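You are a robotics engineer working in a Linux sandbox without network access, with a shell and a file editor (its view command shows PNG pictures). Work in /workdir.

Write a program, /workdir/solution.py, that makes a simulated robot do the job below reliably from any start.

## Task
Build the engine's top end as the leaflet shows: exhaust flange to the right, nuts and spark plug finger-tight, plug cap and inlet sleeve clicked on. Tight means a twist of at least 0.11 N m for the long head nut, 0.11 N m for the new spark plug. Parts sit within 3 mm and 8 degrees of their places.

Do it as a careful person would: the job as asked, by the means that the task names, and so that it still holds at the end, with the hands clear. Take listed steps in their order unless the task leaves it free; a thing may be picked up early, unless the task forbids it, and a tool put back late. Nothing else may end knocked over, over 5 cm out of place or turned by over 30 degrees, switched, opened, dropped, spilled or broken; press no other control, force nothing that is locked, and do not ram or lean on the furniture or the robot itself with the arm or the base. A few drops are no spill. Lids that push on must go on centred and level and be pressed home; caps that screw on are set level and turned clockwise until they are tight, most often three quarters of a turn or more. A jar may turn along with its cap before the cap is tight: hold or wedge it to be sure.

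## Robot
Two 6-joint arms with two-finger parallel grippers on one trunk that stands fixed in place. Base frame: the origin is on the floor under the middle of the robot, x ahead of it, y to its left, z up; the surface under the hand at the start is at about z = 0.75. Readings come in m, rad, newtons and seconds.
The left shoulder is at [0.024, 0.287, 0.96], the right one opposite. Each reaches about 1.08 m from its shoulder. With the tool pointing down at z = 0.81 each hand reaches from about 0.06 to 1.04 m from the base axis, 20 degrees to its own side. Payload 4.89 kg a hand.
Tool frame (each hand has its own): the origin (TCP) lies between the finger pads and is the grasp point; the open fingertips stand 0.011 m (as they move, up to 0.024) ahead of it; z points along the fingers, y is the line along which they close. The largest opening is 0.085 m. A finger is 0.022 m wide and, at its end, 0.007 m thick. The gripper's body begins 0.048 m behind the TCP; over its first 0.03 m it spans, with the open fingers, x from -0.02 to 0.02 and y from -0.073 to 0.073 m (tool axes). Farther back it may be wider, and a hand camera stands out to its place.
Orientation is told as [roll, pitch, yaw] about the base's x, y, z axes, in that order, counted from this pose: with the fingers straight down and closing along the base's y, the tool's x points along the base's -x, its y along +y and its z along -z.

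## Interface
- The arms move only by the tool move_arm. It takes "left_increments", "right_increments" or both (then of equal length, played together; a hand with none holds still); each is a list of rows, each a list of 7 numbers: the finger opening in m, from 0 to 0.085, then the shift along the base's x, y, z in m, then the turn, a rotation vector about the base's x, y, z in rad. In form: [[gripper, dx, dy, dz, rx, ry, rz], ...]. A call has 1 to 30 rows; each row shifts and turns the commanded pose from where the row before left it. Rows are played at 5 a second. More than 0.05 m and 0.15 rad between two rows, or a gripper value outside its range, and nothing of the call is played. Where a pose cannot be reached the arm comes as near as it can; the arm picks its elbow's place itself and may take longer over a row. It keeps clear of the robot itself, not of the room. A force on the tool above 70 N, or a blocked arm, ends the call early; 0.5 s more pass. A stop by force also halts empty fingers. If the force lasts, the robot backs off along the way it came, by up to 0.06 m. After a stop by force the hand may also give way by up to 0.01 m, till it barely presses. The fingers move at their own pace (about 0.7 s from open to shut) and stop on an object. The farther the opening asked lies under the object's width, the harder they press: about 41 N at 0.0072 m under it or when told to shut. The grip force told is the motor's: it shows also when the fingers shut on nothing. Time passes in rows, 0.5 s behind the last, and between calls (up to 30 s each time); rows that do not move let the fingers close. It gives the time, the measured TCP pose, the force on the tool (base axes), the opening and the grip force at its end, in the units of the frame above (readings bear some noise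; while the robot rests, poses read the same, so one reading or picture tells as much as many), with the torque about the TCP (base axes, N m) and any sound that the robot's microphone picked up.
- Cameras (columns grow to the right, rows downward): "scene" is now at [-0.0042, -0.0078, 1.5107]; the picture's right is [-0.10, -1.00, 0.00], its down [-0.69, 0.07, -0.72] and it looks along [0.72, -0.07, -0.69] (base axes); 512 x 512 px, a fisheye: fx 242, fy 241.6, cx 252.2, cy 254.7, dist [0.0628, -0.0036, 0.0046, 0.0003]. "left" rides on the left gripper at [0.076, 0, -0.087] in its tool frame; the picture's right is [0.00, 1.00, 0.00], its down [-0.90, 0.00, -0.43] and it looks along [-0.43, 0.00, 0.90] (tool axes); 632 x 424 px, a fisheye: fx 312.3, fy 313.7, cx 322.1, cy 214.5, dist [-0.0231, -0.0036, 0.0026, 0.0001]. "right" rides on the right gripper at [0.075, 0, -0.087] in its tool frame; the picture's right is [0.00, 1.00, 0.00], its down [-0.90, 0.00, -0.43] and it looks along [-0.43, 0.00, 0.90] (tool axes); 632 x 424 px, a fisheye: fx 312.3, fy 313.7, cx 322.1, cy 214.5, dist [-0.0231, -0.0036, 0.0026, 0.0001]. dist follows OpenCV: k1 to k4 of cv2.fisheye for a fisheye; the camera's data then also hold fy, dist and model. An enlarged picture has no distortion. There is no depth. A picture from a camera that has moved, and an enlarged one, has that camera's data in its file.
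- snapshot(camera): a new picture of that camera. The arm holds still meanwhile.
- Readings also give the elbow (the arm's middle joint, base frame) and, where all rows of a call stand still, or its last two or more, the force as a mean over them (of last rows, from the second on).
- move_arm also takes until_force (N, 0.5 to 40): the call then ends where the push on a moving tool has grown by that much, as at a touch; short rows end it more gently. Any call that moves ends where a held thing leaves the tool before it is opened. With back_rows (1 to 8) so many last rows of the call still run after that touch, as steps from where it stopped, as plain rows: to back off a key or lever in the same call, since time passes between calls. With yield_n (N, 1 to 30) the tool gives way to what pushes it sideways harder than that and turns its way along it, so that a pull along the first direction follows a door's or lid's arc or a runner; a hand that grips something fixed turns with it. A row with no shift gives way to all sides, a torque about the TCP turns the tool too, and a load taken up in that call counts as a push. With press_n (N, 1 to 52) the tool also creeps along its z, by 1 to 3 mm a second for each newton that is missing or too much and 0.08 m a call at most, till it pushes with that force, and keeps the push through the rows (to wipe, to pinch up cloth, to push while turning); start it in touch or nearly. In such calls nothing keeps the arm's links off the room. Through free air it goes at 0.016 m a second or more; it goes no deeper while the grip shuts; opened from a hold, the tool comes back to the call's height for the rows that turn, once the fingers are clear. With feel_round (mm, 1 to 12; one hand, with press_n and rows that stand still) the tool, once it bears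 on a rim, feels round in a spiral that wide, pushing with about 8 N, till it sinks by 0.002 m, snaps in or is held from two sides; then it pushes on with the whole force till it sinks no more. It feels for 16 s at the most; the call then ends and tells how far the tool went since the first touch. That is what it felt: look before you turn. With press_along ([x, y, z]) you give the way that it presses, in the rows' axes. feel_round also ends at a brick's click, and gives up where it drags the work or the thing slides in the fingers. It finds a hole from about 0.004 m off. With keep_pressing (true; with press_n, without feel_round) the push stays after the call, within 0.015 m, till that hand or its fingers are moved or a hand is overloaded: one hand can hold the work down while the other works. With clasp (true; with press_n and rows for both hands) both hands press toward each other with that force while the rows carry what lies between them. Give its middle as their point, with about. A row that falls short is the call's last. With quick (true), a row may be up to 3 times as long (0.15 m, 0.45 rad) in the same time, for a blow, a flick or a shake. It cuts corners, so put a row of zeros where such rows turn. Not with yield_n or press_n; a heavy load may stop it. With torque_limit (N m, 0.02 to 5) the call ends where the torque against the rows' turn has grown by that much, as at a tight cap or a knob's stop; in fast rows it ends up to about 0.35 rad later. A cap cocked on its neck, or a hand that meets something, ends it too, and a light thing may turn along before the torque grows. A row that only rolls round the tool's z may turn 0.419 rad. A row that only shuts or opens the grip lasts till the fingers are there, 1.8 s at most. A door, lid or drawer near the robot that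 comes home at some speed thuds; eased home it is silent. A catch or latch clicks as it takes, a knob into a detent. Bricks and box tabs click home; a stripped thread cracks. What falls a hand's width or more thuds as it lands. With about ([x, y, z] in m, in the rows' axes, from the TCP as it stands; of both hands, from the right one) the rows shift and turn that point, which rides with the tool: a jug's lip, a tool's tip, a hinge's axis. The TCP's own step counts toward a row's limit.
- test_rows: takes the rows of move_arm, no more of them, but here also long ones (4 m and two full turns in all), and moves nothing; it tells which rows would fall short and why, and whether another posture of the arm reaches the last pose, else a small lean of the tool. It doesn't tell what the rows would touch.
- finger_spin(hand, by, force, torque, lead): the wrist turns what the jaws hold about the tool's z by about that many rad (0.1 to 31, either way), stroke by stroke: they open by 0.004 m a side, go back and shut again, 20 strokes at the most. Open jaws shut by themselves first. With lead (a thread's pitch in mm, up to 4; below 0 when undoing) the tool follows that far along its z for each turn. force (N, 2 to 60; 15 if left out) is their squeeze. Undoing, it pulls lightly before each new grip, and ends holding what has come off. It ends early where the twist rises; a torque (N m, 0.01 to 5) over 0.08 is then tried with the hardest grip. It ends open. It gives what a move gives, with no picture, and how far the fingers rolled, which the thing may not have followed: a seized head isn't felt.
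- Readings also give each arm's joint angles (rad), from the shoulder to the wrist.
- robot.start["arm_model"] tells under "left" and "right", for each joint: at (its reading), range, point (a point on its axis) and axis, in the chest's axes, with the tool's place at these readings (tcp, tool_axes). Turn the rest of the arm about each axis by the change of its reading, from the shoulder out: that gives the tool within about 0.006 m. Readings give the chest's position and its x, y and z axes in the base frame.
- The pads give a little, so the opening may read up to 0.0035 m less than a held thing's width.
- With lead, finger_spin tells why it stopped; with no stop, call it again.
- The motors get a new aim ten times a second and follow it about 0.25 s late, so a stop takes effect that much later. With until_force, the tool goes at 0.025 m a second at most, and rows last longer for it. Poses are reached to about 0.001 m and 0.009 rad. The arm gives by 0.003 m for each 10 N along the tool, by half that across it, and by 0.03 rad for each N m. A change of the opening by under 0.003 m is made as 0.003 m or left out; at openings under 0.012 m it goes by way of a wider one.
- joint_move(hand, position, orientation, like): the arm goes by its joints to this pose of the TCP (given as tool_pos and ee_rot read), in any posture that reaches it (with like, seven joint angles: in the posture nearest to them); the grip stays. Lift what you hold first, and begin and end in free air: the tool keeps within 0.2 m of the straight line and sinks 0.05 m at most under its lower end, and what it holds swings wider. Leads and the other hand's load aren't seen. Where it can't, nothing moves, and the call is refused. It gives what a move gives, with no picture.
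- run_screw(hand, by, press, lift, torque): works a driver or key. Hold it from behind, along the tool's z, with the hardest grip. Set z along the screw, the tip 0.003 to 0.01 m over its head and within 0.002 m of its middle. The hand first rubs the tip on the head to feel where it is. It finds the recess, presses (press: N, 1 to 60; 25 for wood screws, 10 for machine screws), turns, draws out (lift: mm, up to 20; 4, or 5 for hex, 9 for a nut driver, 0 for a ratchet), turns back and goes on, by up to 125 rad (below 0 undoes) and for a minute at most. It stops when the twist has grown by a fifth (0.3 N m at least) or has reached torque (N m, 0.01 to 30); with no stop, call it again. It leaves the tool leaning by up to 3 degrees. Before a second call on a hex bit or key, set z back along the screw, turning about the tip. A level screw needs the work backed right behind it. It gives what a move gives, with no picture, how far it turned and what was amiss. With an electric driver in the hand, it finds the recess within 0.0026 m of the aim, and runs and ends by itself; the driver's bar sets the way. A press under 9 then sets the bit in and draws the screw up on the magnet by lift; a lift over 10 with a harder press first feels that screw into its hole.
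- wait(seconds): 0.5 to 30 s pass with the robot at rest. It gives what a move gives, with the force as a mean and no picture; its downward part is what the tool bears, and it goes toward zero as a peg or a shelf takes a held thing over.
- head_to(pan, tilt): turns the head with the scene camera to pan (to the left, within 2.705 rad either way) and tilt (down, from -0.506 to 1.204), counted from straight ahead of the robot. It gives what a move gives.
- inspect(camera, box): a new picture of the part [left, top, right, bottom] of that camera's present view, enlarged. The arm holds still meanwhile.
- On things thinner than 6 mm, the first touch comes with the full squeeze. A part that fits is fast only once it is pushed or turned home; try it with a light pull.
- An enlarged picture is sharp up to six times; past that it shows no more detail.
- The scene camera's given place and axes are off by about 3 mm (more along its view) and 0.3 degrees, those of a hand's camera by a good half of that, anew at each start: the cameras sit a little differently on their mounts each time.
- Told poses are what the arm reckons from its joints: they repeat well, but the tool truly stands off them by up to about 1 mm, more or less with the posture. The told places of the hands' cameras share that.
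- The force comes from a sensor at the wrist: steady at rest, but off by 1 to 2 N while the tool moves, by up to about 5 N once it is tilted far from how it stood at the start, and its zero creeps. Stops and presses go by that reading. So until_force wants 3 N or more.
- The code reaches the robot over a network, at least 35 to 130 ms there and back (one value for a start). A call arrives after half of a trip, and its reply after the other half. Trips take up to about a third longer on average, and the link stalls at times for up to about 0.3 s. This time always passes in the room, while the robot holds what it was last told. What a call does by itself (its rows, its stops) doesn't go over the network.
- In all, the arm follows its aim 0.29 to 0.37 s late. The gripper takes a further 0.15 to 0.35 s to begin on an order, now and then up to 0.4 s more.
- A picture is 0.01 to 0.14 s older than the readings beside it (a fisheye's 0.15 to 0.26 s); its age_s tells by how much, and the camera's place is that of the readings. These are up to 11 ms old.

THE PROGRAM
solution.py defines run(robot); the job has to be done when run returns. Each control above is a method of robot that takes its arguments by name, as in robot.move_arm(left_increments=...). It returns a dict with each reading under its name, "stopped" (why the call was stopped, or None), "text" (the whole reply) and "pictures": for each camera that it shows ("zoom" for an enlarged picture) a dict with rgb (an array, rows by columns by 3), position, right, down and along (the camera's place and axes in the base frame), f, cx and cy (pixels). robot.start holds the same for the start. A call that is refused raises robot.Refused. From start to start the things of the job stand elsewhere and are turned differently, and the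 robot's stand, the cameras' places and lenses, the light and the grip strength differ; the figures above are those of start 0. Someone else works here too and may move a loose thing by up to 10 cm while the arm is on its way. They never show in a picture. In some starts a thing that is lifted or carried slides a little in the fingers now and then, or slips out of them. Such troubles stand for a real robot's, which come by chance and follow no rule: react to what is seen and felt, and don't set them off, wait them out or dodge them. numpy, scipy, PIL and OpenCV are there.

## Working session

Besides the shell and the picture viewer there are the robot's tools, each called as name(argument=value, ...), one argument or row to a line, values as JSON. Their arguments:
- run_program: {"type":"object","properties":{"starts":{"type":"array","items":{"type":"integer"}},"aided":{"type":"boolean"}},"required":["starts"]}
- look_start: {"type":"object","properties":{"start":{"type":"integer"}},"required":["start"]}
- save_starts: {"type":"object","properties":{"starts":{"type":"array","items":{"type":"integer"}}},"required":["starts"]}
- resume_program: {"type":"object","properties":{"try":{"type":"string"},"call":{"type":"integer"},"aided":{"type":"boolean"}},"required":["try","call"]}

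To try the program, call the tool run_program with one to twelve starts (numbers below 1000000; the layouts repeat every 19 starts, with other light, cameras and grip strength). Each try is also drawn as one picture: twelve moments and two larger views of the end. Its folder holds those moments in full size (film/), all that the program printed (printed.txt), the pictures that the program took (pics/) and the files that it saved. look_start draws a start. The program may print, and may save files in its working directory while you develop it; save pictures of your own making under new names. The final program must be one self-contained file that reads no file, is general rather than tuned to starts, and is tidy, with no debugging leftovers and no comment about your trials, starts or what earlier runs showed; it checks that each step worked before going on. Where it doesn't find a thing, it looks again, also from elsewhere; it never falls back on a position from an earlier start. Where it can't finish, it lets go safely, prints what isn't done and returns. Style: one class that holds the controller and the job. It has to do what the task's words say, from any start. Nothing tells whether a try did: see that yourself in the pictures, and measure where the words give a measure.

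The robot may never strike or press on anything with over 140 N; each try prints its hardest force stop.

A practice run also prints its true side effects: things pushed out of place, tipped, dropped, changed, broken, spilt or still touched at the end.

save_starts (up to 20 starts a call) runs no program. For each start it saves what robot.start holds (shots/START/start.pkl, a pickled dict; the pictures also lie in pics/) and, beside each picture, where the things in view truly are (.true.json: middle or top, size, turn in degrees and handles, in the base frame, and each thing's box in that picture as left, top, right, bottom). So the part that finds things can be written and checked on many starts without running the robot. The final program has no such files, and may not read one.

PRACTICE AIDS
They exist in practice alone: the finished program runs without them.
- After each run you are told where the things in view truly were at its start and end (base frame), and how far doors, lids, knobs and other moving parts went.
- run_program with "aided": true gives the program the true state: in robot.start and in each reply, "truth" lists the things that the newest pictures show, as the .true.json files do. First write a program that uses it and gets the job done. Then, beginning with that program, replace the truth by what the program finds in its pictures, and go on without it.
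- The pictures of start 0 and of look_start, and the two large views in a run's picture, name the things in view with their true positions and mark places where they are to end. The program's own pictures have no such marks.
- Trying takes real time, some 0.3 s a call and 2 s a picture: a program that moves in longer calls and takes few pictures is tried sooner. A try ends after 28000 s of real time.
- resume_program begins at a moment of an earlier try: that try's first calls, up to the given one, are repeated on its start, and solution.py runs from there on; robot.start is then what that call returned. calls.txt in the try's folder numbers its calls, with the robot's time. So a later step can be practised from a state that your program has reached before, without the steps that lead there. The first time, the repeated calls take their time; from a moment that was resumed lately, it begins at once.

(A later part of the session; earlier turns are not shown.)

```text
    stock 088 at [-100. -410.] + nut[-89, -272]1.2 -
    stock 089 at [-100. -210.] + washer[15, -148]1.7 - nut[-89, -272]1.2
    stock 090 at [-100.  -10.] + -
    stock 091 at [-100.  220.] + -
    stock 092 at [-100.  380.] + -
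    stock 093 at [120. 380.] + -
    stock 094 at [120. 220.] + -
    stock 095 at [54. 66.] + -
    stock 096 at [140. -60.] + -
    stock 097 at [ 140. -260.] + nut[148, -117]1.2 -
    stock 098 at [ 140. -460.] + -
    stock 099 at [-120. -460.] + -
    stock 100 at [-120. -260.] + -
    stock 101 at [-120.  -60.] + - washer[-124, -147]1.7
    stock 102 at [-120.  170.] + -
    stock 103 at [-120.  330.] + -
    stock 104 at [140. 330.] + -
    stock 105 at [140. 170.] + -
    stock 106 at [54. 66.] + -
    stock 107 at [160. -10.] + nut[134, -90]1.5 - nut[148, -117]1.2
    stock 108 at [ 160. -210.] + - nut[134, -90]1.5
    stock 109 at [ 160. -410.] + -
    stock 110 at [-140. -410.] + -
    stock 111 at [-140. -210.] + washer[-123, -148]1.1 -
    stock 112 at [-140.  -10.] + -
    stock 113 at [-140.  220.] + -
    stock 114 at [-140.  380.] + -
    stock 115 at [160. 380.] + -
    stock 116 at [160. 220.] + -
Stopped: no cylinder barrel can be found.
Not done: cylinder barrel, copper head gasket, cylinder head, head washer, head washer, head washer, head washer, long head nut, long head nut, long head nut, long head nut, new spark plug, red plug cap, inlet sleeve.

start 75: the program ran to its end; ended at 3808 s after 1661 calls; force stops 0; side effects: none; picture: runs/047_start75/film.png
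truly, at the start (base frame, m): green foot gasket middle [0.805, 0.265, 0.763], turned -90.0 degrees; cylinder barrel middle [0.646, 0.075, 0.785], turned 99.0 degrees; copper head gasket middle [0.682, 0.265, 0.763], turned -90.0 degrees; cylinder head middle [0.824, 0.124, 0.765], turned -61.0 degrees; hollow dowel middle [0.857, -0.419, 0.758], turned -5.0 degrees; hollow dowel middle [0.898, -0.176, 0.758], turned -177.0 degrees; head washer middle [0.743, -0.218, 0.763], turned -90.0 degrees; head washer middle [0.652, -0.218, 0.763], turned -92.0 degrees; head washer middle [0.697, -0.218, 0.763], turned -90.0 degrees; head washer middle [0.789, -0.218, 0.763], turned -90.0 degrees; long head nut middle [0.645, -0.274, 0.756], turned 172.0 degrees; long head nut middle [0.749, -0.268, 0.756], turned 161.0 degrees; long head nut middle [0.836, -0.324, 0.756], turned -104.0 degrees; long head nut middle [0.815, -0.175, 0.756], turned 89.0 degrees; new spark plug middle [0.614, -0.328, 0.76], turned -64.0 degrees; red plug cap middle [0.904, -0.316, 0.76], turned -82.0 degrees
truly, at the end (base frame, m): green foot gasket middle [0.775, -0.07, 0.799], turned 180.0 degrees; cylinder barrel middle [0.775, -0.077, 0.834], turned -90.0 degrees; copper head gasket middle [0.775, -0.07, 0.87], turned 0.0 degrees; cylinder head middle [0.775, -0.07, 0.886], turned -90.0 degrees; hollow dowel middle [0.743, -0.038, 0.806], turned 177.0 degrees; head washer middle [0.743, -0.037, 0.888], turned -135.0 degrees; head washer middle [0.808, -0.103, 0.888], turned -137.0 degrees; head washer middle [0.742, -0.103, 0.888], turned -45.0 degrees; head washer middle [0.807, -0.037, 0.888], turned -56.0 degrees; long head nut middle [0.808, -0.038, 0.901], turned -104.0 degrees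; long head nut middle [0.742, -0.038, 0.901], turned -113.0 degrees; long head nut middle [0.742, -0.103, 0.901], turned -104.0 degrees; long head nut middle [0.815, -0.175, 0.756], turned 89.0 degrees; new spark plug middle [0.614, -0.328, 0.76], turned -64.0 degrees; red plug cap middle [0.904, -0.316, 0.76], turned -82.0 degrees; inlet sleeve middle [0.778, -0.326, 0.766], turned 16.0 degrees
89 d [-0.1  0.6 -1.4] t [-0.8 -0.  -0. ]
    stock 961 at [  40. -104.] + -
    fit 962_nut_measure q 0.64 d [-0.1  0.7 -0.9] t [-0.8  0.  -0. ]
    stock 963 at [  41. -105.] + -
    fit 964_nut_measure q 0.73 d [-0.1  0.4 -1. ] t [-1.  0. -0.]
    stock 965 at [  40. -104.] + -
    fit 966_nut_measure q 0.68 d [-0.1 -1.   0.3] t [3.1 0.  0. ]
    stock 967 at [  39. -104.] + -
    fit 968_nut_measure q 0.64 d [-0.1 -1.1 -0.6] t [ 3.3 -0.   0. ]
    stock 969 at [  39. -106.] + -
    fit 970_nut_measure q 0.95 d [-0.1  0.1 -0.6] t [-0.5 -0.  -0. ]
    stock 971 at [  40. -104.] + -
    fit 972_nut_measure q 0.66 d [-0.1  0.8 -1.1] t [-0.6 -0.  -0. ]
    stock 973 at [  41. -105.] + -
    fit 974_nut_measure q 0.91 d [-0.1  0.1 -1.5] t [-0.6 -0.  -0. ]
    stock 975 at [  40. -104.] + -
    fit 976_nut_measure q 0.69 d [-0.1  0.6 -0.8] t [-0.7 -0.  -0. ]
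    stock 977 at [  41. -105.] + -
    fit 978_nut_measure q 0.76 d [-0.1  0.1 -1.2] t [-1.  0. -0.]
    stock 979 at [  40. -104.] + -
    fit 980_nut_measure q 0.68 d [-0.1  1.1 -0.4] t [-0.7 -0.  -0. ]
    stock 981 at [  39. -104.] + -
    fit 982_nut_measure q 0.71 d [-0.1  0.9  0.7] t [-4.7 -0.  -0. ]
    stock 983 at [  39. -105.] + -
    fit 984_nut_measure q 0.89 d [-0.1  0.2 -0.7] t [-0.5 -0.  -0. ]
    stock 985 at [  40. -104.] + -
    fit 986_nut_measure q 0.75 d [-0.1  0.9 -1. ] t [-0.6  0.  -0. ]
    stock 987 at [  41. -105.] + -
    fit 988_nut_measure q 0.76 d [-0.  -0.1 -0.8] t [-0.9  0.  -0. ]
    stock 989 at [  40. -104.] + -
    fit 990_nut_measure q 0.79 d [-0.1  1.2 -0.5] t [-0.1 -0.  -0. ]
    stock 991 at [  39. -104.] + -
    fit 992_nut_measure q 0.63 d [-0.   1.1 -0.6] t [-4.7  0.  -0. ]
    stock 993 at [  38. -105.] + -
    fit 994_nut_measure q 0.93 d [-0.1  0.1 -1.3] t [-0.6 -0.  -0. ]
    stock 995 at [  39. -104.] + -
    fit 996_nut_measure q 0.73 d [-0.1  0.9 -0.8] t [-0.5 -0.  -0. ]
    stock 997 at [  41. -105.] + -
    fit 998_nut_measure q 0.77 d [-0.1 -0.1 -0.9] t [-0.9  0.  -0. ]
    stock 999 at [  40. -104.] + -
    fit 1000_nut_measure q 0.84 d [-0.1  1.2 -0.5] t [-0.5 -0.  -0. ]
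    stock 1001 at [  39. -104.] + -
    fit 1002_nut_measure q 0.66 d [-0.1 -1.2 -0.7] t [3.3 0.  0. ]
    stock 1003 at [  39. -106.] + -
    fit 1004_nut_measure q 0.93 d [-0.1  0.3 -0.9] t [-0.5 -0.  -0. ]
Trying again: the long head nut has not come to stand ready.
Stopped: the long head nut could not be fitted.
Not done: long head nut, new spark plug, red plug cap, inlet sleeve.

start 76: the program ran to its end; ended at 1917 s after 612 calls; force stops 0; side effects: none; picture: runs/047_start76/film.png
truly, at the start (base frame, m): green foot gasket middle [0.805, 0.265, 0.763], turned -90.0 degrees; cylinder barrel middle [0.687, 0.119, 0.785], turned -142.0 degrees; copper head gasket middle [0.682, 0.265, 0.763], turned -90.0 degrees; cylinder head middle [0.855, 0.104, 0.765], turned 160.0 degrees; hollow dowel middle [0.664, -0.312, 0.758], turned -89.0 degrees; hollow dowel middle [0.685, -0.345, 0.758], turned 71.0 degrees; head washer middle [0.743, -0.218, 0.763], turned -90.0 degrees; head washer middle [0.651, -0.218, 0.763], turned -90.0 degrees; head washer middle [0.697, -0.218, 0.763], turned -90.0 degrees; head washer middle [0.789, -0.218, 0.763], turned -90.0 degrees; long head nut middle [0.622, -0.158, 0.756], turned 84.0 degrees; long head nut middle [0.646, -0.271, 0.756], turned 130.0 degrees; long head nut middle [0.85, -0.34, 0.756], turned 0.0 degrees; long head nut middle [0.819, -0.276, 0.756], turned 53.0 degrees; new spark plug middle [0.683, -0.541, 0.76], turned -117.0 degrees; red plug cap middle [0.788, -0.367, 0.76], turned -49.0 degrees
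truly, at the end (base frame, m): green foot gasket middle [0.776, -0.071, 0.799], turned -90.0 degrees; cylinder barrel middle [0.775, -0.077, 0.834], turned -90.0 degrees; copper head gasket middle [0.775, -0.07, 0.87], turned 180.0 degrees; cylinder head middle [0.775, -0.07, 0.886], turned -90.0 degrees; hollow dowel middle [0.808, -0.103, 0.806], turned -147.0 degrees; hollow dowel middle [0.743, -0.038, 0.806], turned -168.0 degrees; head washer middle [0.743, -0.103, 0.888], turned -46.0 degrees; head washer middle [0.743, -0.037, 0.888], turned -135.0 degrees; head washer middle [0.808, -0.038, 0.888], turned -54.0 degrees; long head nut middle [0.808, -0.038, 0.901], turned 74.0 degrees; long head nut middle [0.742, -0.038, 0.901], turned 68.0 degrees; long head nut middle [0.807, -0.103, 0.901], turned 69.0 degrees; long head nut middle [0.742, -0.103, 0.901], turned 79.0 degrees; new spark plug middle [0.775, -0.07, 0.912], turned -151.0 degrees; red plug cap middle [0.775, -0.07, 0.942], turned -52.0 degrees; inlet sleeve middle [0.693, -0.07, 0.81], turned 131.0 degrees
0.4   0.2 239.4] F [-0.6 -1.2 13.8] gap 0.0/34.0 
1857.7 #578 r press_n=28: tcp [  0.6   0.2 238.5] F [-2.3 -1.8 28.4] gap 0.0/33.5 heard: snap
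1859.0 #579 r press_n=1: tcp [  0.6   0.3 238.7] F [ 0.1 -1.7  2.8] gap 0.0/33.9 
    fit 269_plug_engine_in q 0.46 d [1.  1.6 0. ] t [ 0.  -0.   0.1]
    fit 270_cap_fit_in_seat q 0.78 d [-0.  -0.  -0.2] t [ 0.1 -0.9  0. ]
  SEAT red plug cap (array([ 0.3,  0. , -0.2]), np.float64(0.9))
STATE n16 call 582 clock 1862.1
===== 16 inlet sleeve
    stock 271 at [  89. -360.] + -
    fit 272_sleeve_measure q 0.86 d [-0.7 -0.3  0.1] t [-0. -0. -0.]
    fit 273_sleeve_measure q 0.57 d [ 0.3 -0.7 -0. ] t [ 0. -0.  0.]
  pick inlet sleeve right at [  89.6 -359.5   16.1] lean 7 w 35/44 cost 0.2 -> seat
    fit 274_sleeve_measure q 0.78 d [-1.  -0.3  0.2] t [-0. -0. -0.]
1874.7 #589 r until_force=6: tcp [  85.  -359.2   38.3] F [-0.1 -1.6 -1. ] gap 44.5/0.0 
1877.9 #591 r : tcp [  85.  -359.1   37.3] F [-0.3 -1.6 -1.2] gap 32.3/2.2 stopped in row 3 (right hand): the held thing left the tool
1879.2 #592 r jaws 31.0: tcp [  85.  -359.1   37.3] F [-0.6 -1.6 -1.3] gap 32.0/2.2 
    fit 275_engine_engine_in q 0.91 d [0.3 0.9 0. ] t [ 0. -0. -0.]
    fit 276_sleeve_check_grip q 0.72 d [ 0.5  0.3 -0.2] t [-0.  -0.6  0. ]
1890.8 #597 r settled [-0.1  0.  -0. ]: tcp [-84.5   0.3  92.7] part [-81.8   1.4  55.9] F [-0.4 -2.3 -0.7] gap 34.9/16.9 
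1893.1 #598 r until_force=5: tcp [-84.6   0.3  82.3] part [-81.9   1.5  45.5] F [-1.  -2.2  1.4] gap 34.9/17.5 
    fit 277_sleeve_check_grip q 0.71 d [ 0.1 -0.2 -0. ] t [-0. -0.  0.]
1895.2 #600 r jaws 39.9: tcp [-84.6   0.2  80.8] part [-81.8   1.1  44. ] F [-0.1 -1.7 -1.2] gap 40.0/0.0 
    fit 278_engine_engine_in q 0.81 d [0.2 1.  0. ] t [ 0.  0. -0.]
    fit 279_sleeve_fit_in_seat q 0.67 d [ 0.9 -0.   0.3] t [ 0.  -0.6  0. ]
  SEAT inlet sleeve (array([ 1.1, -0. ,  0.3]), np.float64(0.6))
1903.3 #605 r until_force=4: tcp [-82.3   0.3 101. ] F [-0.6 -1.6 -0.4] gap 23.0/0.1 stopped in row 8 (right hand): FORCE
1905.0 #606 r press_n=15: tcp [-82.1   0.5 100.6] F [-4.4 -3.4 15.7] gap 23.7/1.6 
1907.4 #607 r press_n=28: tcp [-82.6   1.   99.8] F [-9.7 -4.2 28.5] gap 23.0/3.1 heard: snap
1908.8 #608 r press_n=1: tcp [-82.1   0.9  99.9] F [-2.  -1.3  1.3] gap 22.4/0.6 
    fit 280_engine_engine_in q 0.95 d [-0.  1.  0.] t [ 0. -0. -0.]
    fit 281_sleeve_fit_in_seat q 0.69 d [ 0.2 -0.2  0. ] t [-0.  -0.7  0. ]
  SEAT inlet sleeve (array([ 0.4, -0.2,  0. ]), np.float64(0.7))
The top end is built.

start 77: the program ran to its end; ended at 617 s after 283 calls; force stops 0; side effects: none; picture: runs/047_start77/film.png
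truly, at the start (base frame, m): green foot gasket middle [0.801, 0.263, 0.763], turned -90.0 degrees; cylinder barrel middle [0.673, 0.119, 0.785], turned -89.0 degrees; copper head gasket middle [0.682, 0.265, 0.763], turned -90.0 degrees; cylinder head middle [0.828, 0.123, 0.765], turned 75.0 degrees; hollow dowel middle [0.73, -0.28, 0.758], turned -70.0 degrees; hollow dowel middle [0.634, 0.019, 0.758], turned -2.0 degrees; head washer middle [0.743, -0.218, 0.763], turned -90.0 degrees; head washer middle [0.651, -0.218, 0.763], turned -90.0 degrees; head washer middle [0.697, -0.218, 0.763], turned -90.0 degrees; head washer middle [0.789, -0.218, 0.763], turned -90.0 degrees; long head nut middle [0.659, -0.317, 0.756], turned -148.0 degrees; long head nut middle [0.627, -0.143, 0.756], turned -45.0 degrees; long head nut middle [0.875, -0.275, 0.756], turned 49.0 degrees; long head nut middle [0.615, -0.264, 0.756], turned 47.0 degrees; new spark plug middle [0.628, -0.434, 0.76], turned 174.0 degrees; red plug cap middle [0.785, -0.304, 0.76], turned -82.0 degrees
truly, at the end (base frame, m): green foot gasket middle [0.775, -0.07, 0.799], turned -90.0 degrees; cylinder barrel middle [0.775, -0.077, 0.834], turned -90.0 degrees; copper head gasket middle [0.902, 0.018, 0.751], turned 174.0 degrees; cylinder head middle [0.827, 0.125, 0.765], turned 75.0 degrees; hollow dowel middle [0.743, -0.038, 0.806], turned 33.0 degrees; hollow dowel middle [0.808, -0.103, 0.806], turned -36.0 degrees; head washer middle [0.743, -0.218, 0.763], turned -90.0 degrees; head washer middle [0.651, -0.218, 0.763], turned -90.0 degrees; head washer middle [0.697, -0.218, 0.763], turned -90.0 degrees; head washer middle [0.789, -0.218, 0.763], turned -90.0 degrees; long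 head nut middle [0.659, -0.317, 0.756], turned -148.0 degrees; long head nut middle [0.627, -0.143, 0.756], turned -45.0 degrees; long head nut middle [0.875, -0.275, 0.756], turned 49.0 degrees; long head nut middle [0.615, -0.264, 0.756], turned 47.0 degrees; new spark plug middle [0.628, -0.434, 0.76], turned 174.0 degrees; red plug cap middle [0.785, -0.304, 0.76], turned -82.0 degrees
per head gasket left at [126.3  92.5   1.3] lean 9 w 18/27 cost 4.8 -> seat
    fit 117_gasket_measure q 0.99 d [ 1.4 -0.3  0.3] t [-0.  0.  0.]
 550.2 #244 l until_force=6: tcp [ 92.9 101.2  27.5] F [-0.4 -1.3  1.5] gap 27.9/0.2 stopped in row 6 (left hand): FORCE
 553.1 #246 l jaws 11.4: tcp [ 93.  101.2  27.6] F [-0.3 -1.1  0.4] gap 10.9/0.1 
Trying again: the fingers did not close squarely on the copper head gasket.
 556.1 #248 l jaws 21.4: tcp [ 93.  101.3  27.9] F [ 0.  -0.5  1.1] gap 22.1/0.1 
    stock 118 at [126.  92.] + -
    fit 119_gasket_measure q 1.00 d [-1.2 -1.4  0.7] t [-0.  -0.  -2.1]
  pick copper head gasket left at [129.   93.1   1.5] lean 0 w 18/27 cost 5.3 -> seat
    fit 120_gasket_measure q 1.00 d [ 0.1  0.3 -0.5] t [0. 0. 0.]
 571.1 #256 l until_force=6: tcp [130.4 128.1  23.9] F [-0.9 -1.7  5. ] gap 27.5/0.0 
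 574.2 #258 l jaws 11.4: tcp [130.9 128.8  25.5] F [-2.   0.4  8.4] gap 11.2/0.1 
Trying again: the fingers did not close squarely on the copper head gasket.
 577.5 #260 l jaws 21.4: tcp [130.7 128.8  25.7] F [-0.4 -0.4  0.2] gap 21.1/0.0 
    stock 121 at [129.  93.] + -
    fit 122_gasket_measure q 1.00 d [-1.9 -0.6  0.8] t [-0.  -0.   0.5]
  pick copper head gasket left at [129.2  92.5   1.6] lean 0 w 18/27 cost 5.8 -> seat
    fit 123_gasket_measure q 0.99 d [ 0.1  0.1 -0.2] t [ 0. -0. -0.]
 590.0 #268 l until_force=6: tcp [130.6 127.9  23.9] F [-0.3 -1.2  1.7] gap 27.5/0.0 stopped in row 6 (left hand): FORCE
 592.9 #270 l jaws 11.4: tcp [130.3 127.8  25.7] F [ 0.2 -1.1  4.2] gap 11.6/0.1 
Trying again: the fingers did not close squarely on the copper head gasket.
 596.1 #272 l jaws 21.4: tcp [130.4 128.   25.4] F [ 0.  -0.9  3.5] gap 21.8/0.1 
    stock 124 at [129.  92.] + -
    fit 125_gasket_measure q 1.00 d [-0. -0.  1.] t [-0.  -0.  -1.1]
  pick copper head gasket left at [129.1  88.4   1.8] lean 9 w 18/27 cost 5.1 -> seat
    fit 126_gasket_measure q 0.99 d [-0.   0.  -0.2] t [-0. -0. -0.]
 608.3 #280 l until_force=6: tcp [129.3 124.   25.3] F [ 0.2 -0.6  1.7] gap 27.2/0.0 stopped in row 6 (left hand): FORCE
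 611.1 #282 l jaws 11.4: tcp [129.7 124.   27. ] F [-0.1 -0.8  3.4] gap 10.9/0.1 
Trying again: the fingers did not close squarely on the copper head gasket.
Stopped: the copper head gasket could not be fitted.
Not done: copper head gasket, cylinder head, head washer, head washer, head washer, head washer, long head nut, long head nut, long head nut, long head nut, new spark plug, red plug cap, inlet sleeve.

start 78: the program ran to its end; ended at 1904 s after 619 calls; force stops 0; side effects: none; picture: runs/047_start78/film.png
truly, at the start (base frame, m): green foot gasket middle [0.805, 0.265, 0.763], turned -90.0 degrees; cylinder barrel middle [0.685, 0.099, 0.785], turned -50.0 degrees; copper head gasket middle [0.682, 0.265, 0.763], turned -90.0 degrees; cylinder head middle [0.859, 0.142, 0.765], turned 7.0 degrees; hollow dowel middle [0.643, -0.517, 0.758], turned 116.0 degrees; hollow dowel middle [0.72, -0.322, 0.758], turned 1.0 degrees; head washer middle [0.743, -0.218, 0.763], turned -90.0 degrees; head washer middle [0.651, -0.218, 0.763], turned -90.0 degrees; head washer middle [0.697, -0.218, 0.763], turned -90.0 degrees; head washer middle [0.789, -0.218, 0.763], turned -90.0 degrees; long head nut middle [0.677, -0.313, 0.756], turned -111.0 degrees; long head nut middle [0.651, -0.268, 0.756], turned -167.0 degrees; long head nut middle [0.873, -0.177, 0.756], turned -39.0 degrees; long head nut middle [0.751, -0.257, 0.756], turned 58.0 degrees; new spark plug middle [0.717, -0.387, 0.76], turned -171.0 degrees; red plug cap middle [0.831, -0.3, 0.76], turned -61.0 degrees
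truly, at the end (base frame, m): green foot gasket middle [0.775, -0.07, 0.799], turned -179.0 degrees; cylinder barrel middle [0.775, -0.077, 0.834], turned -89.0 degrees; copper head gasket middle [0.775, -0.071, 0.87], turned 0.0 degrees; cylinder head middle [0.775, -0.07, 0.886], turned -90.0 degrees; hollow dowel middle [0.742, -0.038, 0.806], turned -123.0 degrees; hollow dowel middle [0.807, -0.102, 0.806], turned -78.0 degrees; head washer middle [0.808, -0.102, 0.888], turned -134.0 degrees; head washer middle [0.742, -0.038, 0.888], turned -134.0 degrees; head washer middle [0.743, -0.103, 0.888], turned -45.0 degrees; head washer middle [0.808, -0.037, 0.888], turned -45.0 degrees; long head nut middle [0.742, -0.103, 0.901], turned -163.0 degrees; long head nut middle [0.808, -0.038, 0.901], turned -133.0 degrees; long head nut middle [0.807, -0.103, 0.901], turned 69.0 degrees; new spark plug middle [0.775, -0.07, 0.912], turned -139.0 degrees; red plug cap middle [0.775, -0.07, 0.942], turned -68.0 degrees; inlet sleeve middle [0.693, -0.07, 0.81], turned 19.0 degrees
=15: tcp [ -0.1   0.2 239.1] F [-0.5 -0.3 14.4] gap 0.0/24.6 
1847.8 #582 r press_n=28: tcp [  0.    0.1 238.2] F [-2.8 -1.1 28.8] gap 0.0/25.5 heard: snap
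1849.0 #583 r press_n=1: tcp [ -0.1   0.  238.4] F [0.3 0.6 1.6] gap 0.0/28.0 
    fit 241_plug_engine_in q 0.64 d [ 0.9 -0.3  0. ] t [-0.  -0.   0.1]
    fit 242_cap_fit_in_seat q 0.80 d [ 0.   0.1 -0.2] t [-0.1 -0.8 -0. ]
  SEAT red plug cap (array([ 0.3,  0. , -0.2]), np.float64(0.8))
STATE n16 call 586 clock 1852.0
===== 16 inlet sleeve
    stock 243 at [   2. -256.] + -
    fit 244_sleeve_measure q 0.87 d [-0.5  0.4  0.2] t [-0. -0.  0.]
    fit 245_sleeve_measure q 0.59 d [ 0.6  0.3 -0. ] t [ 0. -0.  0.]
  pick inlet sleeve right at [   1.6 -256.3   16.2] lean 7 w 35/44 cost 0.2 -> seat
    fit 246_sleeve_measure q 0.85 d [-0.5 -0.   0.2] t [ 0. -0.  0.]
1863.4 #593 r until_force=6: tcp [  -1.6 -256.2   37.6] F [ 0.1 -0.2  1. ] gap 44.4/0.0 
1866.5 #595 r : tcp [  -1.7 -256.2   37.8] F [ 0.6 -0.1  1.3] gap 31.9/3.1 stopped in row 3 (right hand): the held thing left the tool
1867.8 #596 r jaws 31.0: tcp [  -1.7 -256.2   37.8] F [0.4 0.1 0.7] gap 31.9/2.3 
    fit 247_engine_engine_in q 0.93 d [ 0.9 -0.7  0. ] t [-0. -0.  0.]
    fit 248_sleeve_check_grip q 0.73 d [0.3 0.3 0. ] t [-0.  -0.4  0. ]
1880.1 #604 r settled [-0.5  0.2 -0.1]: tcp [-83.9  -1.3  93.3] part [-81.7  -0.5  55.8] F [0.9 0.2 0.9] gap 34.8/18.1 
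1882.4 #605 r until_force=5: tcp [-83.5  -1.6  82.8] part [-81.3  -0.8  45.3] F [0.4 0.2 3.6] gap 34.8/17.6 
    fit 249_sleeve_check_grip q 0.74 d [-0.1 -0.1 -0.2] t [-0.   0.1  0. ]
1884.2 #607 r jaws 39.8: tcp [-83.4  -1.7  81.8] part [-81.1  -1.   44.5] F [1.  1.  0.5] gap 40.0/0.0 
    fit 250_engine_engine_in q 1.00 d [-0.1 -0.8  0.1] t [-0.  0. -0.]
    fit 251_sleeve_fit_in_seat q 0.67 d [1.1 0.  0.4] t [-0.  -0.4 -0. ]
  SEAT inlet sleeve (array([1.2, 0. , 0.4]), np.float64(0.4))
1892.8 #612 r until_force=4: tcp [-82.    0.4 100.6] F [0.  0.6 2. ] gap 22.9/0.0 stopped in row 9 (right hand): FORCE
1894.5 #613 r press_n=15: tcp [-81.9   0.5 100.3] F [-3.5 -1.  14.1] gap 22.9/0.5 
1896.2 #614 r press_n=28: tcp [-82.4   0.4  99.5] F [-6.3 -2.  27.1] gap 23.5/2.5 heard: snap
1897.5 #615 r press_n=1: tcp [-82.4   0.1  99.6] F [-0.1  0.   1.2] gap 22.9/0.6 
    fit 252_engine_engine_in q 1.00 d [-0.2 -0.7 -0.1] t [-0. -0. -0.]
    fit 253_sleeve_fit_in_seat q 0.70 d [ 0.3 -0.   0.3] t [-0.2 -0.5 -0. ]
  SEAT inlet sleeve (array([ 0.4, -0.1,  0.3]), np.float64(0.5))
The top end is built.

start 79: the program ran to its end; ended at 1845 s after 578 calls; force stops 0; side effects: none; picture: runs/047_start79/film.png
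truly, at the start (base frame, m): green foot gasket middle [0.805, 0.265, 0.763], turned -90.0 degrees; cylinder barrel middle [0.686, 0.088, 0.785], turned -126.0 degrees; copper head gasket middle [0.682, 0.265, 0.763], turned -90.0 degrees; cylinder head middle [0.853, 0.101, 0.765], turned 85.0 degrees; hollow dowel middle [0.857, -0.552, 0.758], turned 167.0 degrees; hollow dowel middle [0.867, -0.169, 0.758], turned 137.0 degrees; head washer middle [0.743, -0.218, 0.763], turned -90.0 degrees; head washer middle [0.651, -0.218, 0.763], turned -90.0 degrees; head washer middle [0.697, -0.218, 0.763], turned -90.0 degrees; head washer middle [0.789, -0.218, 0.763], turned -90.0 degrees; long head nut middle [0.657, -0.17, 0.756], turned 69.0 degrees; long head nut middle [0.694, -0.26, 0.762], turned -86.0 degrees; long head nut middle [0.886, -0.272, 0.756], turned -53.0 degrees; long head nut middle [0.825, -0.266, 0.756], turned 132.0 degrees; new spark plug middle [0.66, -0.41, 0.789], turned -90.0 degrees; red plug cap middle [0.898, -0.329, 0.76], turned 120.0 degrees
truly, at the end (base frame, m): green foot gasket middle [0.775, -0.071, 0.799], turned 179.0 degrees; cylinder barrel middle [0.775, -0.077, 0.834], turned -91.0 degrees; copper head gasket middle [0.775, -0.07, 0.87], turned 0.0 degrees; cylinder head middle [0.775, -0.07, 0.886], turned 90.0 degrees; hollow dowel middle [0.743, -0.038, 0.806], turned -147.0 degrees; head washer middle [0.808, -0.037, 0.888], turned -45.0 degrees; head washer middle [0.742, -0.037, 0.888], turned -134.0 degrees; head washer middle [0.743, -0.102, 0.888], turned -44.0 degrees; head washer middle [0.808, -0.103, 0.888], turned -135.0 degrees; long head nut middle [0.742, -0.038, 0.901], turned -110.0 degrees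; long head nut middle [0.808, -0.038, 0.901], turned -47.0 degrees; long head nut middle [0.807, -0.103, 0.901], turned -111.0 degrees; long head nut middle [0.742, -0.103, 0.901], turned 77.0 degrees; new spark plug middle [0.775, -0.07, 0.912], turned -21.0 degrees; red plug cap middle [0.775, -0.07, 0.942], turned -78.0 degrees; inlet sleeve middle [0.693, -0.07, 0.81], turned -144.0 degrees
FORCE
1785.3 #541 r press_n=15: tcp [  0.3   0.3 239.1] F [-2.5 -0.2 13.6] gap 0.0/20.9 
1787.0 #542 r press_n=28: tcp [  0.4  -0.1 238.1] F [-3.5 -0.5 26.5] gap 0.0/21.0 heard: snap
1788.4 #543 r press_n=1: tcp [  0.5  -0.1 238.2] F [-1.6  0.3  3.2] gap 0.0/21.3 
    fit 211_plug_engine_in q 0.63 d [-0.1  0.6 -0. ] t [0.  0.  0.1]
    fit 212_cap_fit_in_seat q 0.82 d [-0.1  0.  -0.3] t [-0.  -0.7 -0. ]
  SEAT red plug cap (array([ 0.2,  0. , -0.3]), np.float64(0.7))
STATE n16 call 546 clock 1791.4
===== 16 inlet sleeve
    stock 213 at [  28. -422.] + -
    fit 214_sleeve_measure q 0.88 d [-0.4 -0.6  0.2] t [-0. -0. -0.]
    fit 215_sleeve_measure q 0.64 d [ 1.2 -0.7  0. ] t [-0. -0.  0.]
  pick inlet sleeve right at [  27.1 -421.6   16.2] lean 7 w 35/44 cost 0.2 -> seat
    fit 216_sleeve_measure q 0.80 d [-0.7  0.1  0.1] t [-0. -0. -0.]
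1803.4 #553 r until_force=6: tcp [  23.7 -420.8   37.2] F [-2.1  0.1  0.7] gap 44.1/0.0 
1806.3 #555 r jaws 31.0: tcp [  23.6 -420.8   37.5] F [-1.9  0.1  1.6] gap 31.8/2.2 
    fit 217_engine_engine_in q 0.75 d [-0.3 -0.4 -0. ] t [-0.  0.  0.]
    fit 218_sleeve_check_grip q 0.72 d [-0.2  0.3 -0.1] t [ 0.  -0.5 -0. ]
1819.9 #563 r settled [-0.3  0.1 -0.1]: tcp [-85.6  -0.5  92.9] part [-82.5  -0.   55.8] F [-2.3  0.   0.5] gap 34.7/9.4 
1822.3 #564 r until_force=5: tcp [-85.4  -0.6  83. ] part [-82.7  -0.1  45.9] F [-1.9  0.   0.6] gap 34.7/9.3 stopped in row 8 (right hand): FORCE
    fit 219_sleeve_check_grip q 0.71 d [ 0.1  0.  -0. ] t [-0.  1.  0.]
1824.1 #566 r jaws 39.7: tcp [-85.4  -0.6  83.1] part [-83.1  -0.   46. ] F [-2.   0.1  0.3] gap 40.3/0.1 
    fit 220_engine_engine_in q 0.98 d [-1.1 -0.4  0.1] t [-0.  0. -0.]
    fit 221_sleeve_fit_in_seat q 0.69 d [0.8 0.2 0.4] t [-0.1 -0.5 -0. ]
  SEAT inlet sleeve (array([0.9, 0.2, 0.4]), np.float64(0.5))
1833.0 #571 r until_force=4: tcp [-81.2   0.4 100.6] F [-1.6  0.6  1.4] gap 23.4/0.2 stopped in row 9 (right hand): FORCE
1834.8 #572 r press_n=15: tcp [-81.    0.5 100.4] F [-4.3 -1.2 14.6] gap 23.4/0.6 
1836.5 #573 r press_n=28: tcp [-81.4   0.6  99.3] F [-7.9 -2.1 27.5] gap 24.5/2.7 heard: snap
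1837.8 #574 r press_n=1: tcp [-81.4   0.3  99.6] F [-1.8 -0.2  1.4] gap 23.1/0.0 stopped in row 3 (right hand): the held thing left the tool
    fit 222_engine_engine_in q 1.00 d [-1.2 -0.4  0.1] t [-0.  0. -0.]
    fit 223_sleeve_fit_in_seat q 0.73 d [ 0.3 -0.   0.2] t [-0.  -0.5  0. ]
  SEAT inlet sleeve (array([ 0.5, -0. ,  0.2]), np.float64(0.5))
The top end is built.

start 80: the program ran to its end; ended at 2048 s after 679 calls; force stops 0; side effects: none; picture: runs/047_start80/film.png
truly, at the start (base frame, m): green foot gasket middle [0.805, 0.215, 0.763], turned -90.0 degrees; cylinder barrel middle [0.697, 0.062, 0.785], turned -75.0 degrees; copper head gasket middle [0.683, 0.214, 0.763], turned -89.0 degrees; cylinder head middle [0.84, 0.075, 0.765], turned 1.0 degrees; hollow dowel middle [0.772, -0.449, 0.758], turned -127.0 degrees; head washer middle [0.743, -0.268, 0.763], turned -90.0 degrees; head washer middle [0.651, -0.268, 0.763], turned -90.0 degrees; head washer middle [0.693, -0.268, 0.763], turned -92.0 degrees; head washer middle [0.789, -0.268, 0.763], turned -90.0 degrees; long head nut middle [0.659, -0.374, 0.756], turned -165.0 degrees; long head nut middle [0.722, -0.333, 0.762], turned -82.0 degrees; long head nut middle [0.842, -0.316, 0.756], turned -44.0 degrees; long head nut middle [0.79, -0.363, 0.756], turned -98.0 degrees; new spark plug middle [0.711, -0.437, 0.76], turned -88.0 degrees; red plug cap middle [0.885, -0.395, 0.76], turned -5.0 degrees; inlet sleeve middle [0.826, -0.49, 0.766], turned 138.0 degrees
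truly, at the end (base frame, m): green foot gasket middle [0.775, -0.121, 0.799], turned -90.0 degrees; cylinder barrel middle [0.775, -0.127, 0.834], turned -90.0 degrees; copper head gasket middle [0.775, -0.12, 0.87], turned -90.0 degrees; cylinder head middle [0.775, -0.12, 0.886], turned -90.0 degrees; hollow dowel middle [0.743, -0.088, 0.806], turned 22.0 degrees; head washer middle [0.742, -0.087, 0.888], turned -135.0 degrees; head washer middle [0.743, -0.152, 0.888], turned -45.0 degrees; head washer middle [0.807, -0.087, 0.888], turned -46.0 degrees; head washer middle [0.808, -0.152, 0.888], turned -135.0 degrees; long head nut middle [0.742, -0.088, 0.901], turned 129.0 degrees; long head nut middle [0.807, -0.088, 0.901], turned 14.0 degrees; long head nut middle [0.807, -0.153, 0.901], turned 67.0 degrees; long head nut middle [0.742, -0.153, 0.901], turned -105.0 degrees; new spark plug middle [0.775, -0.12, 0.912], turned -144.0 degrees; red plug cap middle [0.775, -0.12, 0.942], turned -107.0 degrees; inlet sleeve middle [0.693, -0.12, 0.81], turned 170.0 degrees
in q 0.62 d [ 0.6 -0.2  0. ] t [ 0.  -0.  -0.1]
    fit 325_cap_fit_in_seat q 0.77 d [ 0.   0.  -0.3] t [-0.  -0.8 -0. ]
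  SEAT red plug cap (array([ 0.4, -0. , -0.3]), np.float64(0.8))
STATE n16 call 646 clock 1984.0
===== 16 inlet sleeve
    stock 326 at [  52. -369.] + -
    fit 327_sleeve_measure q 0.84 d [-0.6 -1.   0.2] t [-0. -0. -0.]
    fit 328_sleeve_measure q 0.61 d [ 0.6 -1.2 -0. ] t [-0. -0.  0.]
  pick inlet sleeve right at [  51.2 -369.7   16.2] lean 7 w 35/44 cost 0.2 -> seat
    fit 329_sleeve_measure q 0.79 d [-0.8 -0.1 -0.1] t [-0. -0.  0.]
1995.4 #653 r until_force=6: tcp [  46.6 -369.3   36.9] F [0.6 1.  1.6] gap 44.5/0.0 
1998.2 #655 r jaws 31.0: tcp [  46.3 -369.3   37.7] F [0.3 0.9 2. ] gap 31.6/2.8 
    fit 330_engine_engine_in q 0.96 d [ 0.8 -0.7  0. ] t [-0. -0.  0.]
    fit 331_sleeve_check_grip q 0.71 d [ 0.  -0.3 -0.3] t [-0.  -0.3  0. ]
2011.4 #663 r settled [-0.1 -0.1 -0. ]: tcp [-85.   -2.1  93.2] part [-81.4  -0.8  55.9] F [-0.8  0.2  1.1] gap 34.7/14.4 
2012.9 #664 r until_force=5: tcp [-85.2  -1.9  90. ] part [-81.6  -0.6  52.7] F [-0.6  0.5  0.8] gap 34.7/13.9 stopped in row 4 (right hand): FORCE
2026.3 #665 r press_n=8 feel_round=3: tcp [-86.2  -1.   82.2] part [-81.8  -0.1  45. ] F [-0.1 -1.1  1.9] gap 34.7/14.4 the right tool went since the first touch: [-0.0007, 0.001, -0.0003] | stopped in row 3 (right hand): it sank and bears again, or is held from two sides
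    fit 332_sleeve_check_grip q 0.71 d [-0.1 -0.1 -0.6] t [-0.   1.2  0. ]
2028.1 #667 r jaws 39.7: tcp [-86.4  -1.1  82.1] part [-82.2  -0.3  45.4] F [-0.6  0.4  0.2] gap 40.1/0.2 
    fit 333_engine_engine_in q 0.98 d [-0.4 -0.5 -0.1] t [-0. -0.  0.]
    fit 334_sleeve_fit_in_seat q 0.64 d [0.6 0.2 0.2] t [-0.1 -0.3 -0. ]
    fit 335_sleeve_fit_in_seat q 0.67 d [-0.2  0.2 -1.6] t [ 0.1 -0.6 -0. ]
  SEAT inlet sleeve (array([0.7, 0.2, 0.2]), np.float64(0.3))
2036.1 #672 r until_force=4: tcp [-82.2  -0.  100.7] F [-0.5  0.4  1.8] gap 22.8/0.2 stopped in row 8 (right hand): FORCE
2037.8 #673 r press_n=15: tcp [-81.8   0.2 100.4] F [-2.7 -0.2 15. ] gap 23.1/0.8 
2039.5 #674 r press_n=28: tcp [-82.    0.2  99.6] F [-6.7 -1.7 28.6] gap 24.1/3.2 heard: snap
2040.9 #675 r press_n=1: tcp [-82.   -0.1  99.7] F [0.3 0.2 1.9] gap 22.8/0.1 
    fit 336_engine_engine_in q 0.97 d [-0.6 -0.6 -0.2] t [-0. -0. -0.]
    fit 337_sleeve_fit_in_seat q 0.66 d [ 0.3 -0.1  0.2] t [-0.  -0.4 -0. ]
  SEAT inlet sleeve (array([ 0.5, -0.1,  0.2]), np.float64(0.4))
The top end is built.

start 81: the program ran to its end; ended at 2010 s after 636 calls; force stops 0; side effects: none; picture: runs/047_start81/film.png
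truly, at the start (base frame, m): green foot gasket middle [0.805, 0.215, 0.763], turned -90.0 degrees; cylinder barrel middle [0.69, 0.048, 0.785], turned -94.0 degrees; copper head gasket middle [0.682, 0.215, 0.763], turned -90.0 degrees; cylinder head middle [0.839, 0.05, 0.765], turned -19.0 degrees; hollow dowel middle [0.857, -0.312, 0.758], turned -47.0 degrees; hollow dowel middle [0.655, -0.514, 0.758], turned 158.0 degrees; head washer middle [0.743, -0.268, 0.763], turned -90.0 degrees; head washer middle [0.651, -0.268, 0.763], turned -90.0 degrees; head washer middle [0.697, -0.268, 0.763], turned -90.0 degrees; head washer middle [0.789, -0.268, 0.763], turned -90.0 degrees; long head nut middle [0.635, -0.188, 0.756], turned -81.0 degrees; long head nut middle [0.838, -0.402, 0.756], turned 163.0 degrees; long head nut middle [0.753, -0.362, 0.756], turned -139.0 degrees; new spark plug middle [0.629, -0.437, 0.76], turned 136.0 degrees; red plug cap middle [0.693, -0.332, 0.76], turned -167.0 degrees; inlet sleeve middle [0.787, -0.517, 0.766], turned 80.0 degrees
truly, at the end (base frame, m): green foot gasket middle [0.775, -0.12, 0.799], turned -91.0 degrees; cylinder barrel middle [0.775, -0.127, 0.834], turned -90.0 degrees; copper head gasket middle [0.775, -0.12, 0.87], turned -90.0 degrees; cylinder head middle [0.775, -0.12, 0.886], turned -90.0 degrees; hollow dowel middle [0.743, -0.087, 0.806], turned 115.0 degrees; hollow dowel middle [0.808, -0.152, 0.806], turned 171.0 degrees; head washer middle [0.743, -0.087, 0.888], turned -135.0 degrees; head washer middle [0.808, -0.153, 0.888], turned -135.0 degrees; head washer middle [0.742, -0.152, 0.888], turned -45.0 degrees; head washer middle [0.807, -0.087, 0.888], turned -43.0 degrees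; long head nut middle [0.808, -0.087, 0.901], turned 75.0 degrees; long head nut middle [0.742, -0.087, 0.901], turned -112.0 degrees; long head nut middle [0.808, -0.153, 0.901], turned -113.0 degrees; long head nut middle [0.742, -0.153, 0.901], turned -104.0 degrees; new spark plug middle [0.775, -0.12, 0.912], turned -147.0 degrees; red plug cap middle [0.775, -0.12, 0.942], turned -99.0 degrees
(0.5))
1951.0 #600 r until_force=4: tcp [ -0.2   0.  239.3] F [-0.4  1.3  0.9] gap 0.0/29.2 stopped in row 8 (right hand): FORCE
1952.8 #601 r press_n=15: tcp [  0.3   0.3 238.1] F [-3.2  0.3 14.9] gap 0.0/29.2 heard: snap
1954.2 #602 r press_n=1: tcp [  0.3   0.3 238.1] F [-0.4  0.9  2.5] gap 0.0/28.8 
    fit 232_plug_engine_in q 0.61 d [0.6 0.8 0. ] t [ 0.  -0.   0.1]
    fit 233_cap_fit_in_seat q 0.85 d [-0.   0.  -0.2] t [-0.1 -0.7 -0. ]
  SEAT red plug cap (array([ 0.3,  0. , -0.2]), np.float64(0.7))
STATE n16 call 605 clock 1957.3
===== 16 inlet sleeve
    stock 234 at [  12. -395.] + -
    fit 235_sleeve_measure q 0.90 d [ 0.4 -0.4  0.2] t [-0. -0. -0.]
    fit 236_sleeve_measure q 0.60 d [ 1.4 -1.  -0. ] t [-0. -0. -0.]
  pick inlet sleeve right at [  12.9 -396.5   16.2] lean 7 w 35/44 cost 0.2 -> seat
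    fit 237_sleeve_measure q 0.85 d [-0.4  0.1  0.1] t [-0. -0. -0.]
1969.6 #612 r until_force=6: tcp [  10.  -395.6   37.2] F [ 0.1  1.  -0.1] gap 44.0/0.2 
1972.6 #614 r jaws 31.0: tcp [  10.  -395.6   37.4] F [0.3 1.  0.8] gap 31.7/2.0 
    fit 238_engine_engine_in q 0.95 d [0.2 0.8 0. ] t [ 0.  0. -0.]
    fit 239_sleeve_check_grip q 0.77 d [0.4 0.4 0.1] t [-0.  -0.3  0. ]
1985.0 #621 r settled [-0.1  0.1  0.2]: tcp [-83.9  -0.1  93.4] part [-81.9   0.8  56.1] F [-0.6  1.4 -0.7] gap 34.8/12.7 
1987.7 #622 r until_force=5: tcp [-83.8  -0.2  82.5] part [-81.8   0.7  45.2] F [-0.5  1.3  1.3] gap 34.8/12.9 
    fit 240_sleeve_check_grip q 0.77 d [-0.2 -0.   0. ] t [-0.1 -0.1  0. ]
1990.0 #624 r jaws 39.8: tcp [-83.9  -0.2  81.6] part [-82.    0.7  44.3] F [-0.6  1.6 -0.4] gap 40.0/0.0 
    fit 241_engine_engine_in q 1.00 d [-0.5  1.  -0.1] t [ 0. -0. -0.]
    fit 242_sleeve_fit_in_seat q 0.72 d [1.  0.  0.4] t [-0.1 -0.4 -0. ]
  SEAT inlet sleeve (array([1.2, 0. , 0.5]), np.float64(0.4))
1998.3 #629 r until_force=4: tcp [-81.7  -0.2 100.7] F [-0.5  1.   0.9] gap 23.1/0.2 stopped in row 9 (right hand): FORCE
2000.0 #630 r press_n=15: tcp [-81.6   0.  100.4] F [-3.9 -0.4 15.2] gap 23.5/0.8 
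2001.8 #631 r press_n=28: tcp [-82.2   0.3  99.2] F [-6.9 -1.3 27.3] gap 24.0/3.2 heard: snap
2003.3 #632 r press_n=1: tcp [-82.1   0.3  99.7] F [-0.2  1.3 -0.1] gap 22.4/0.1 stopped in row 3 (right hand): the held thing left the tool
    fit 243_engine_engine_in q 1.00 d [-0.5  0.9 -0.1] t [ 0. -0. -0.]
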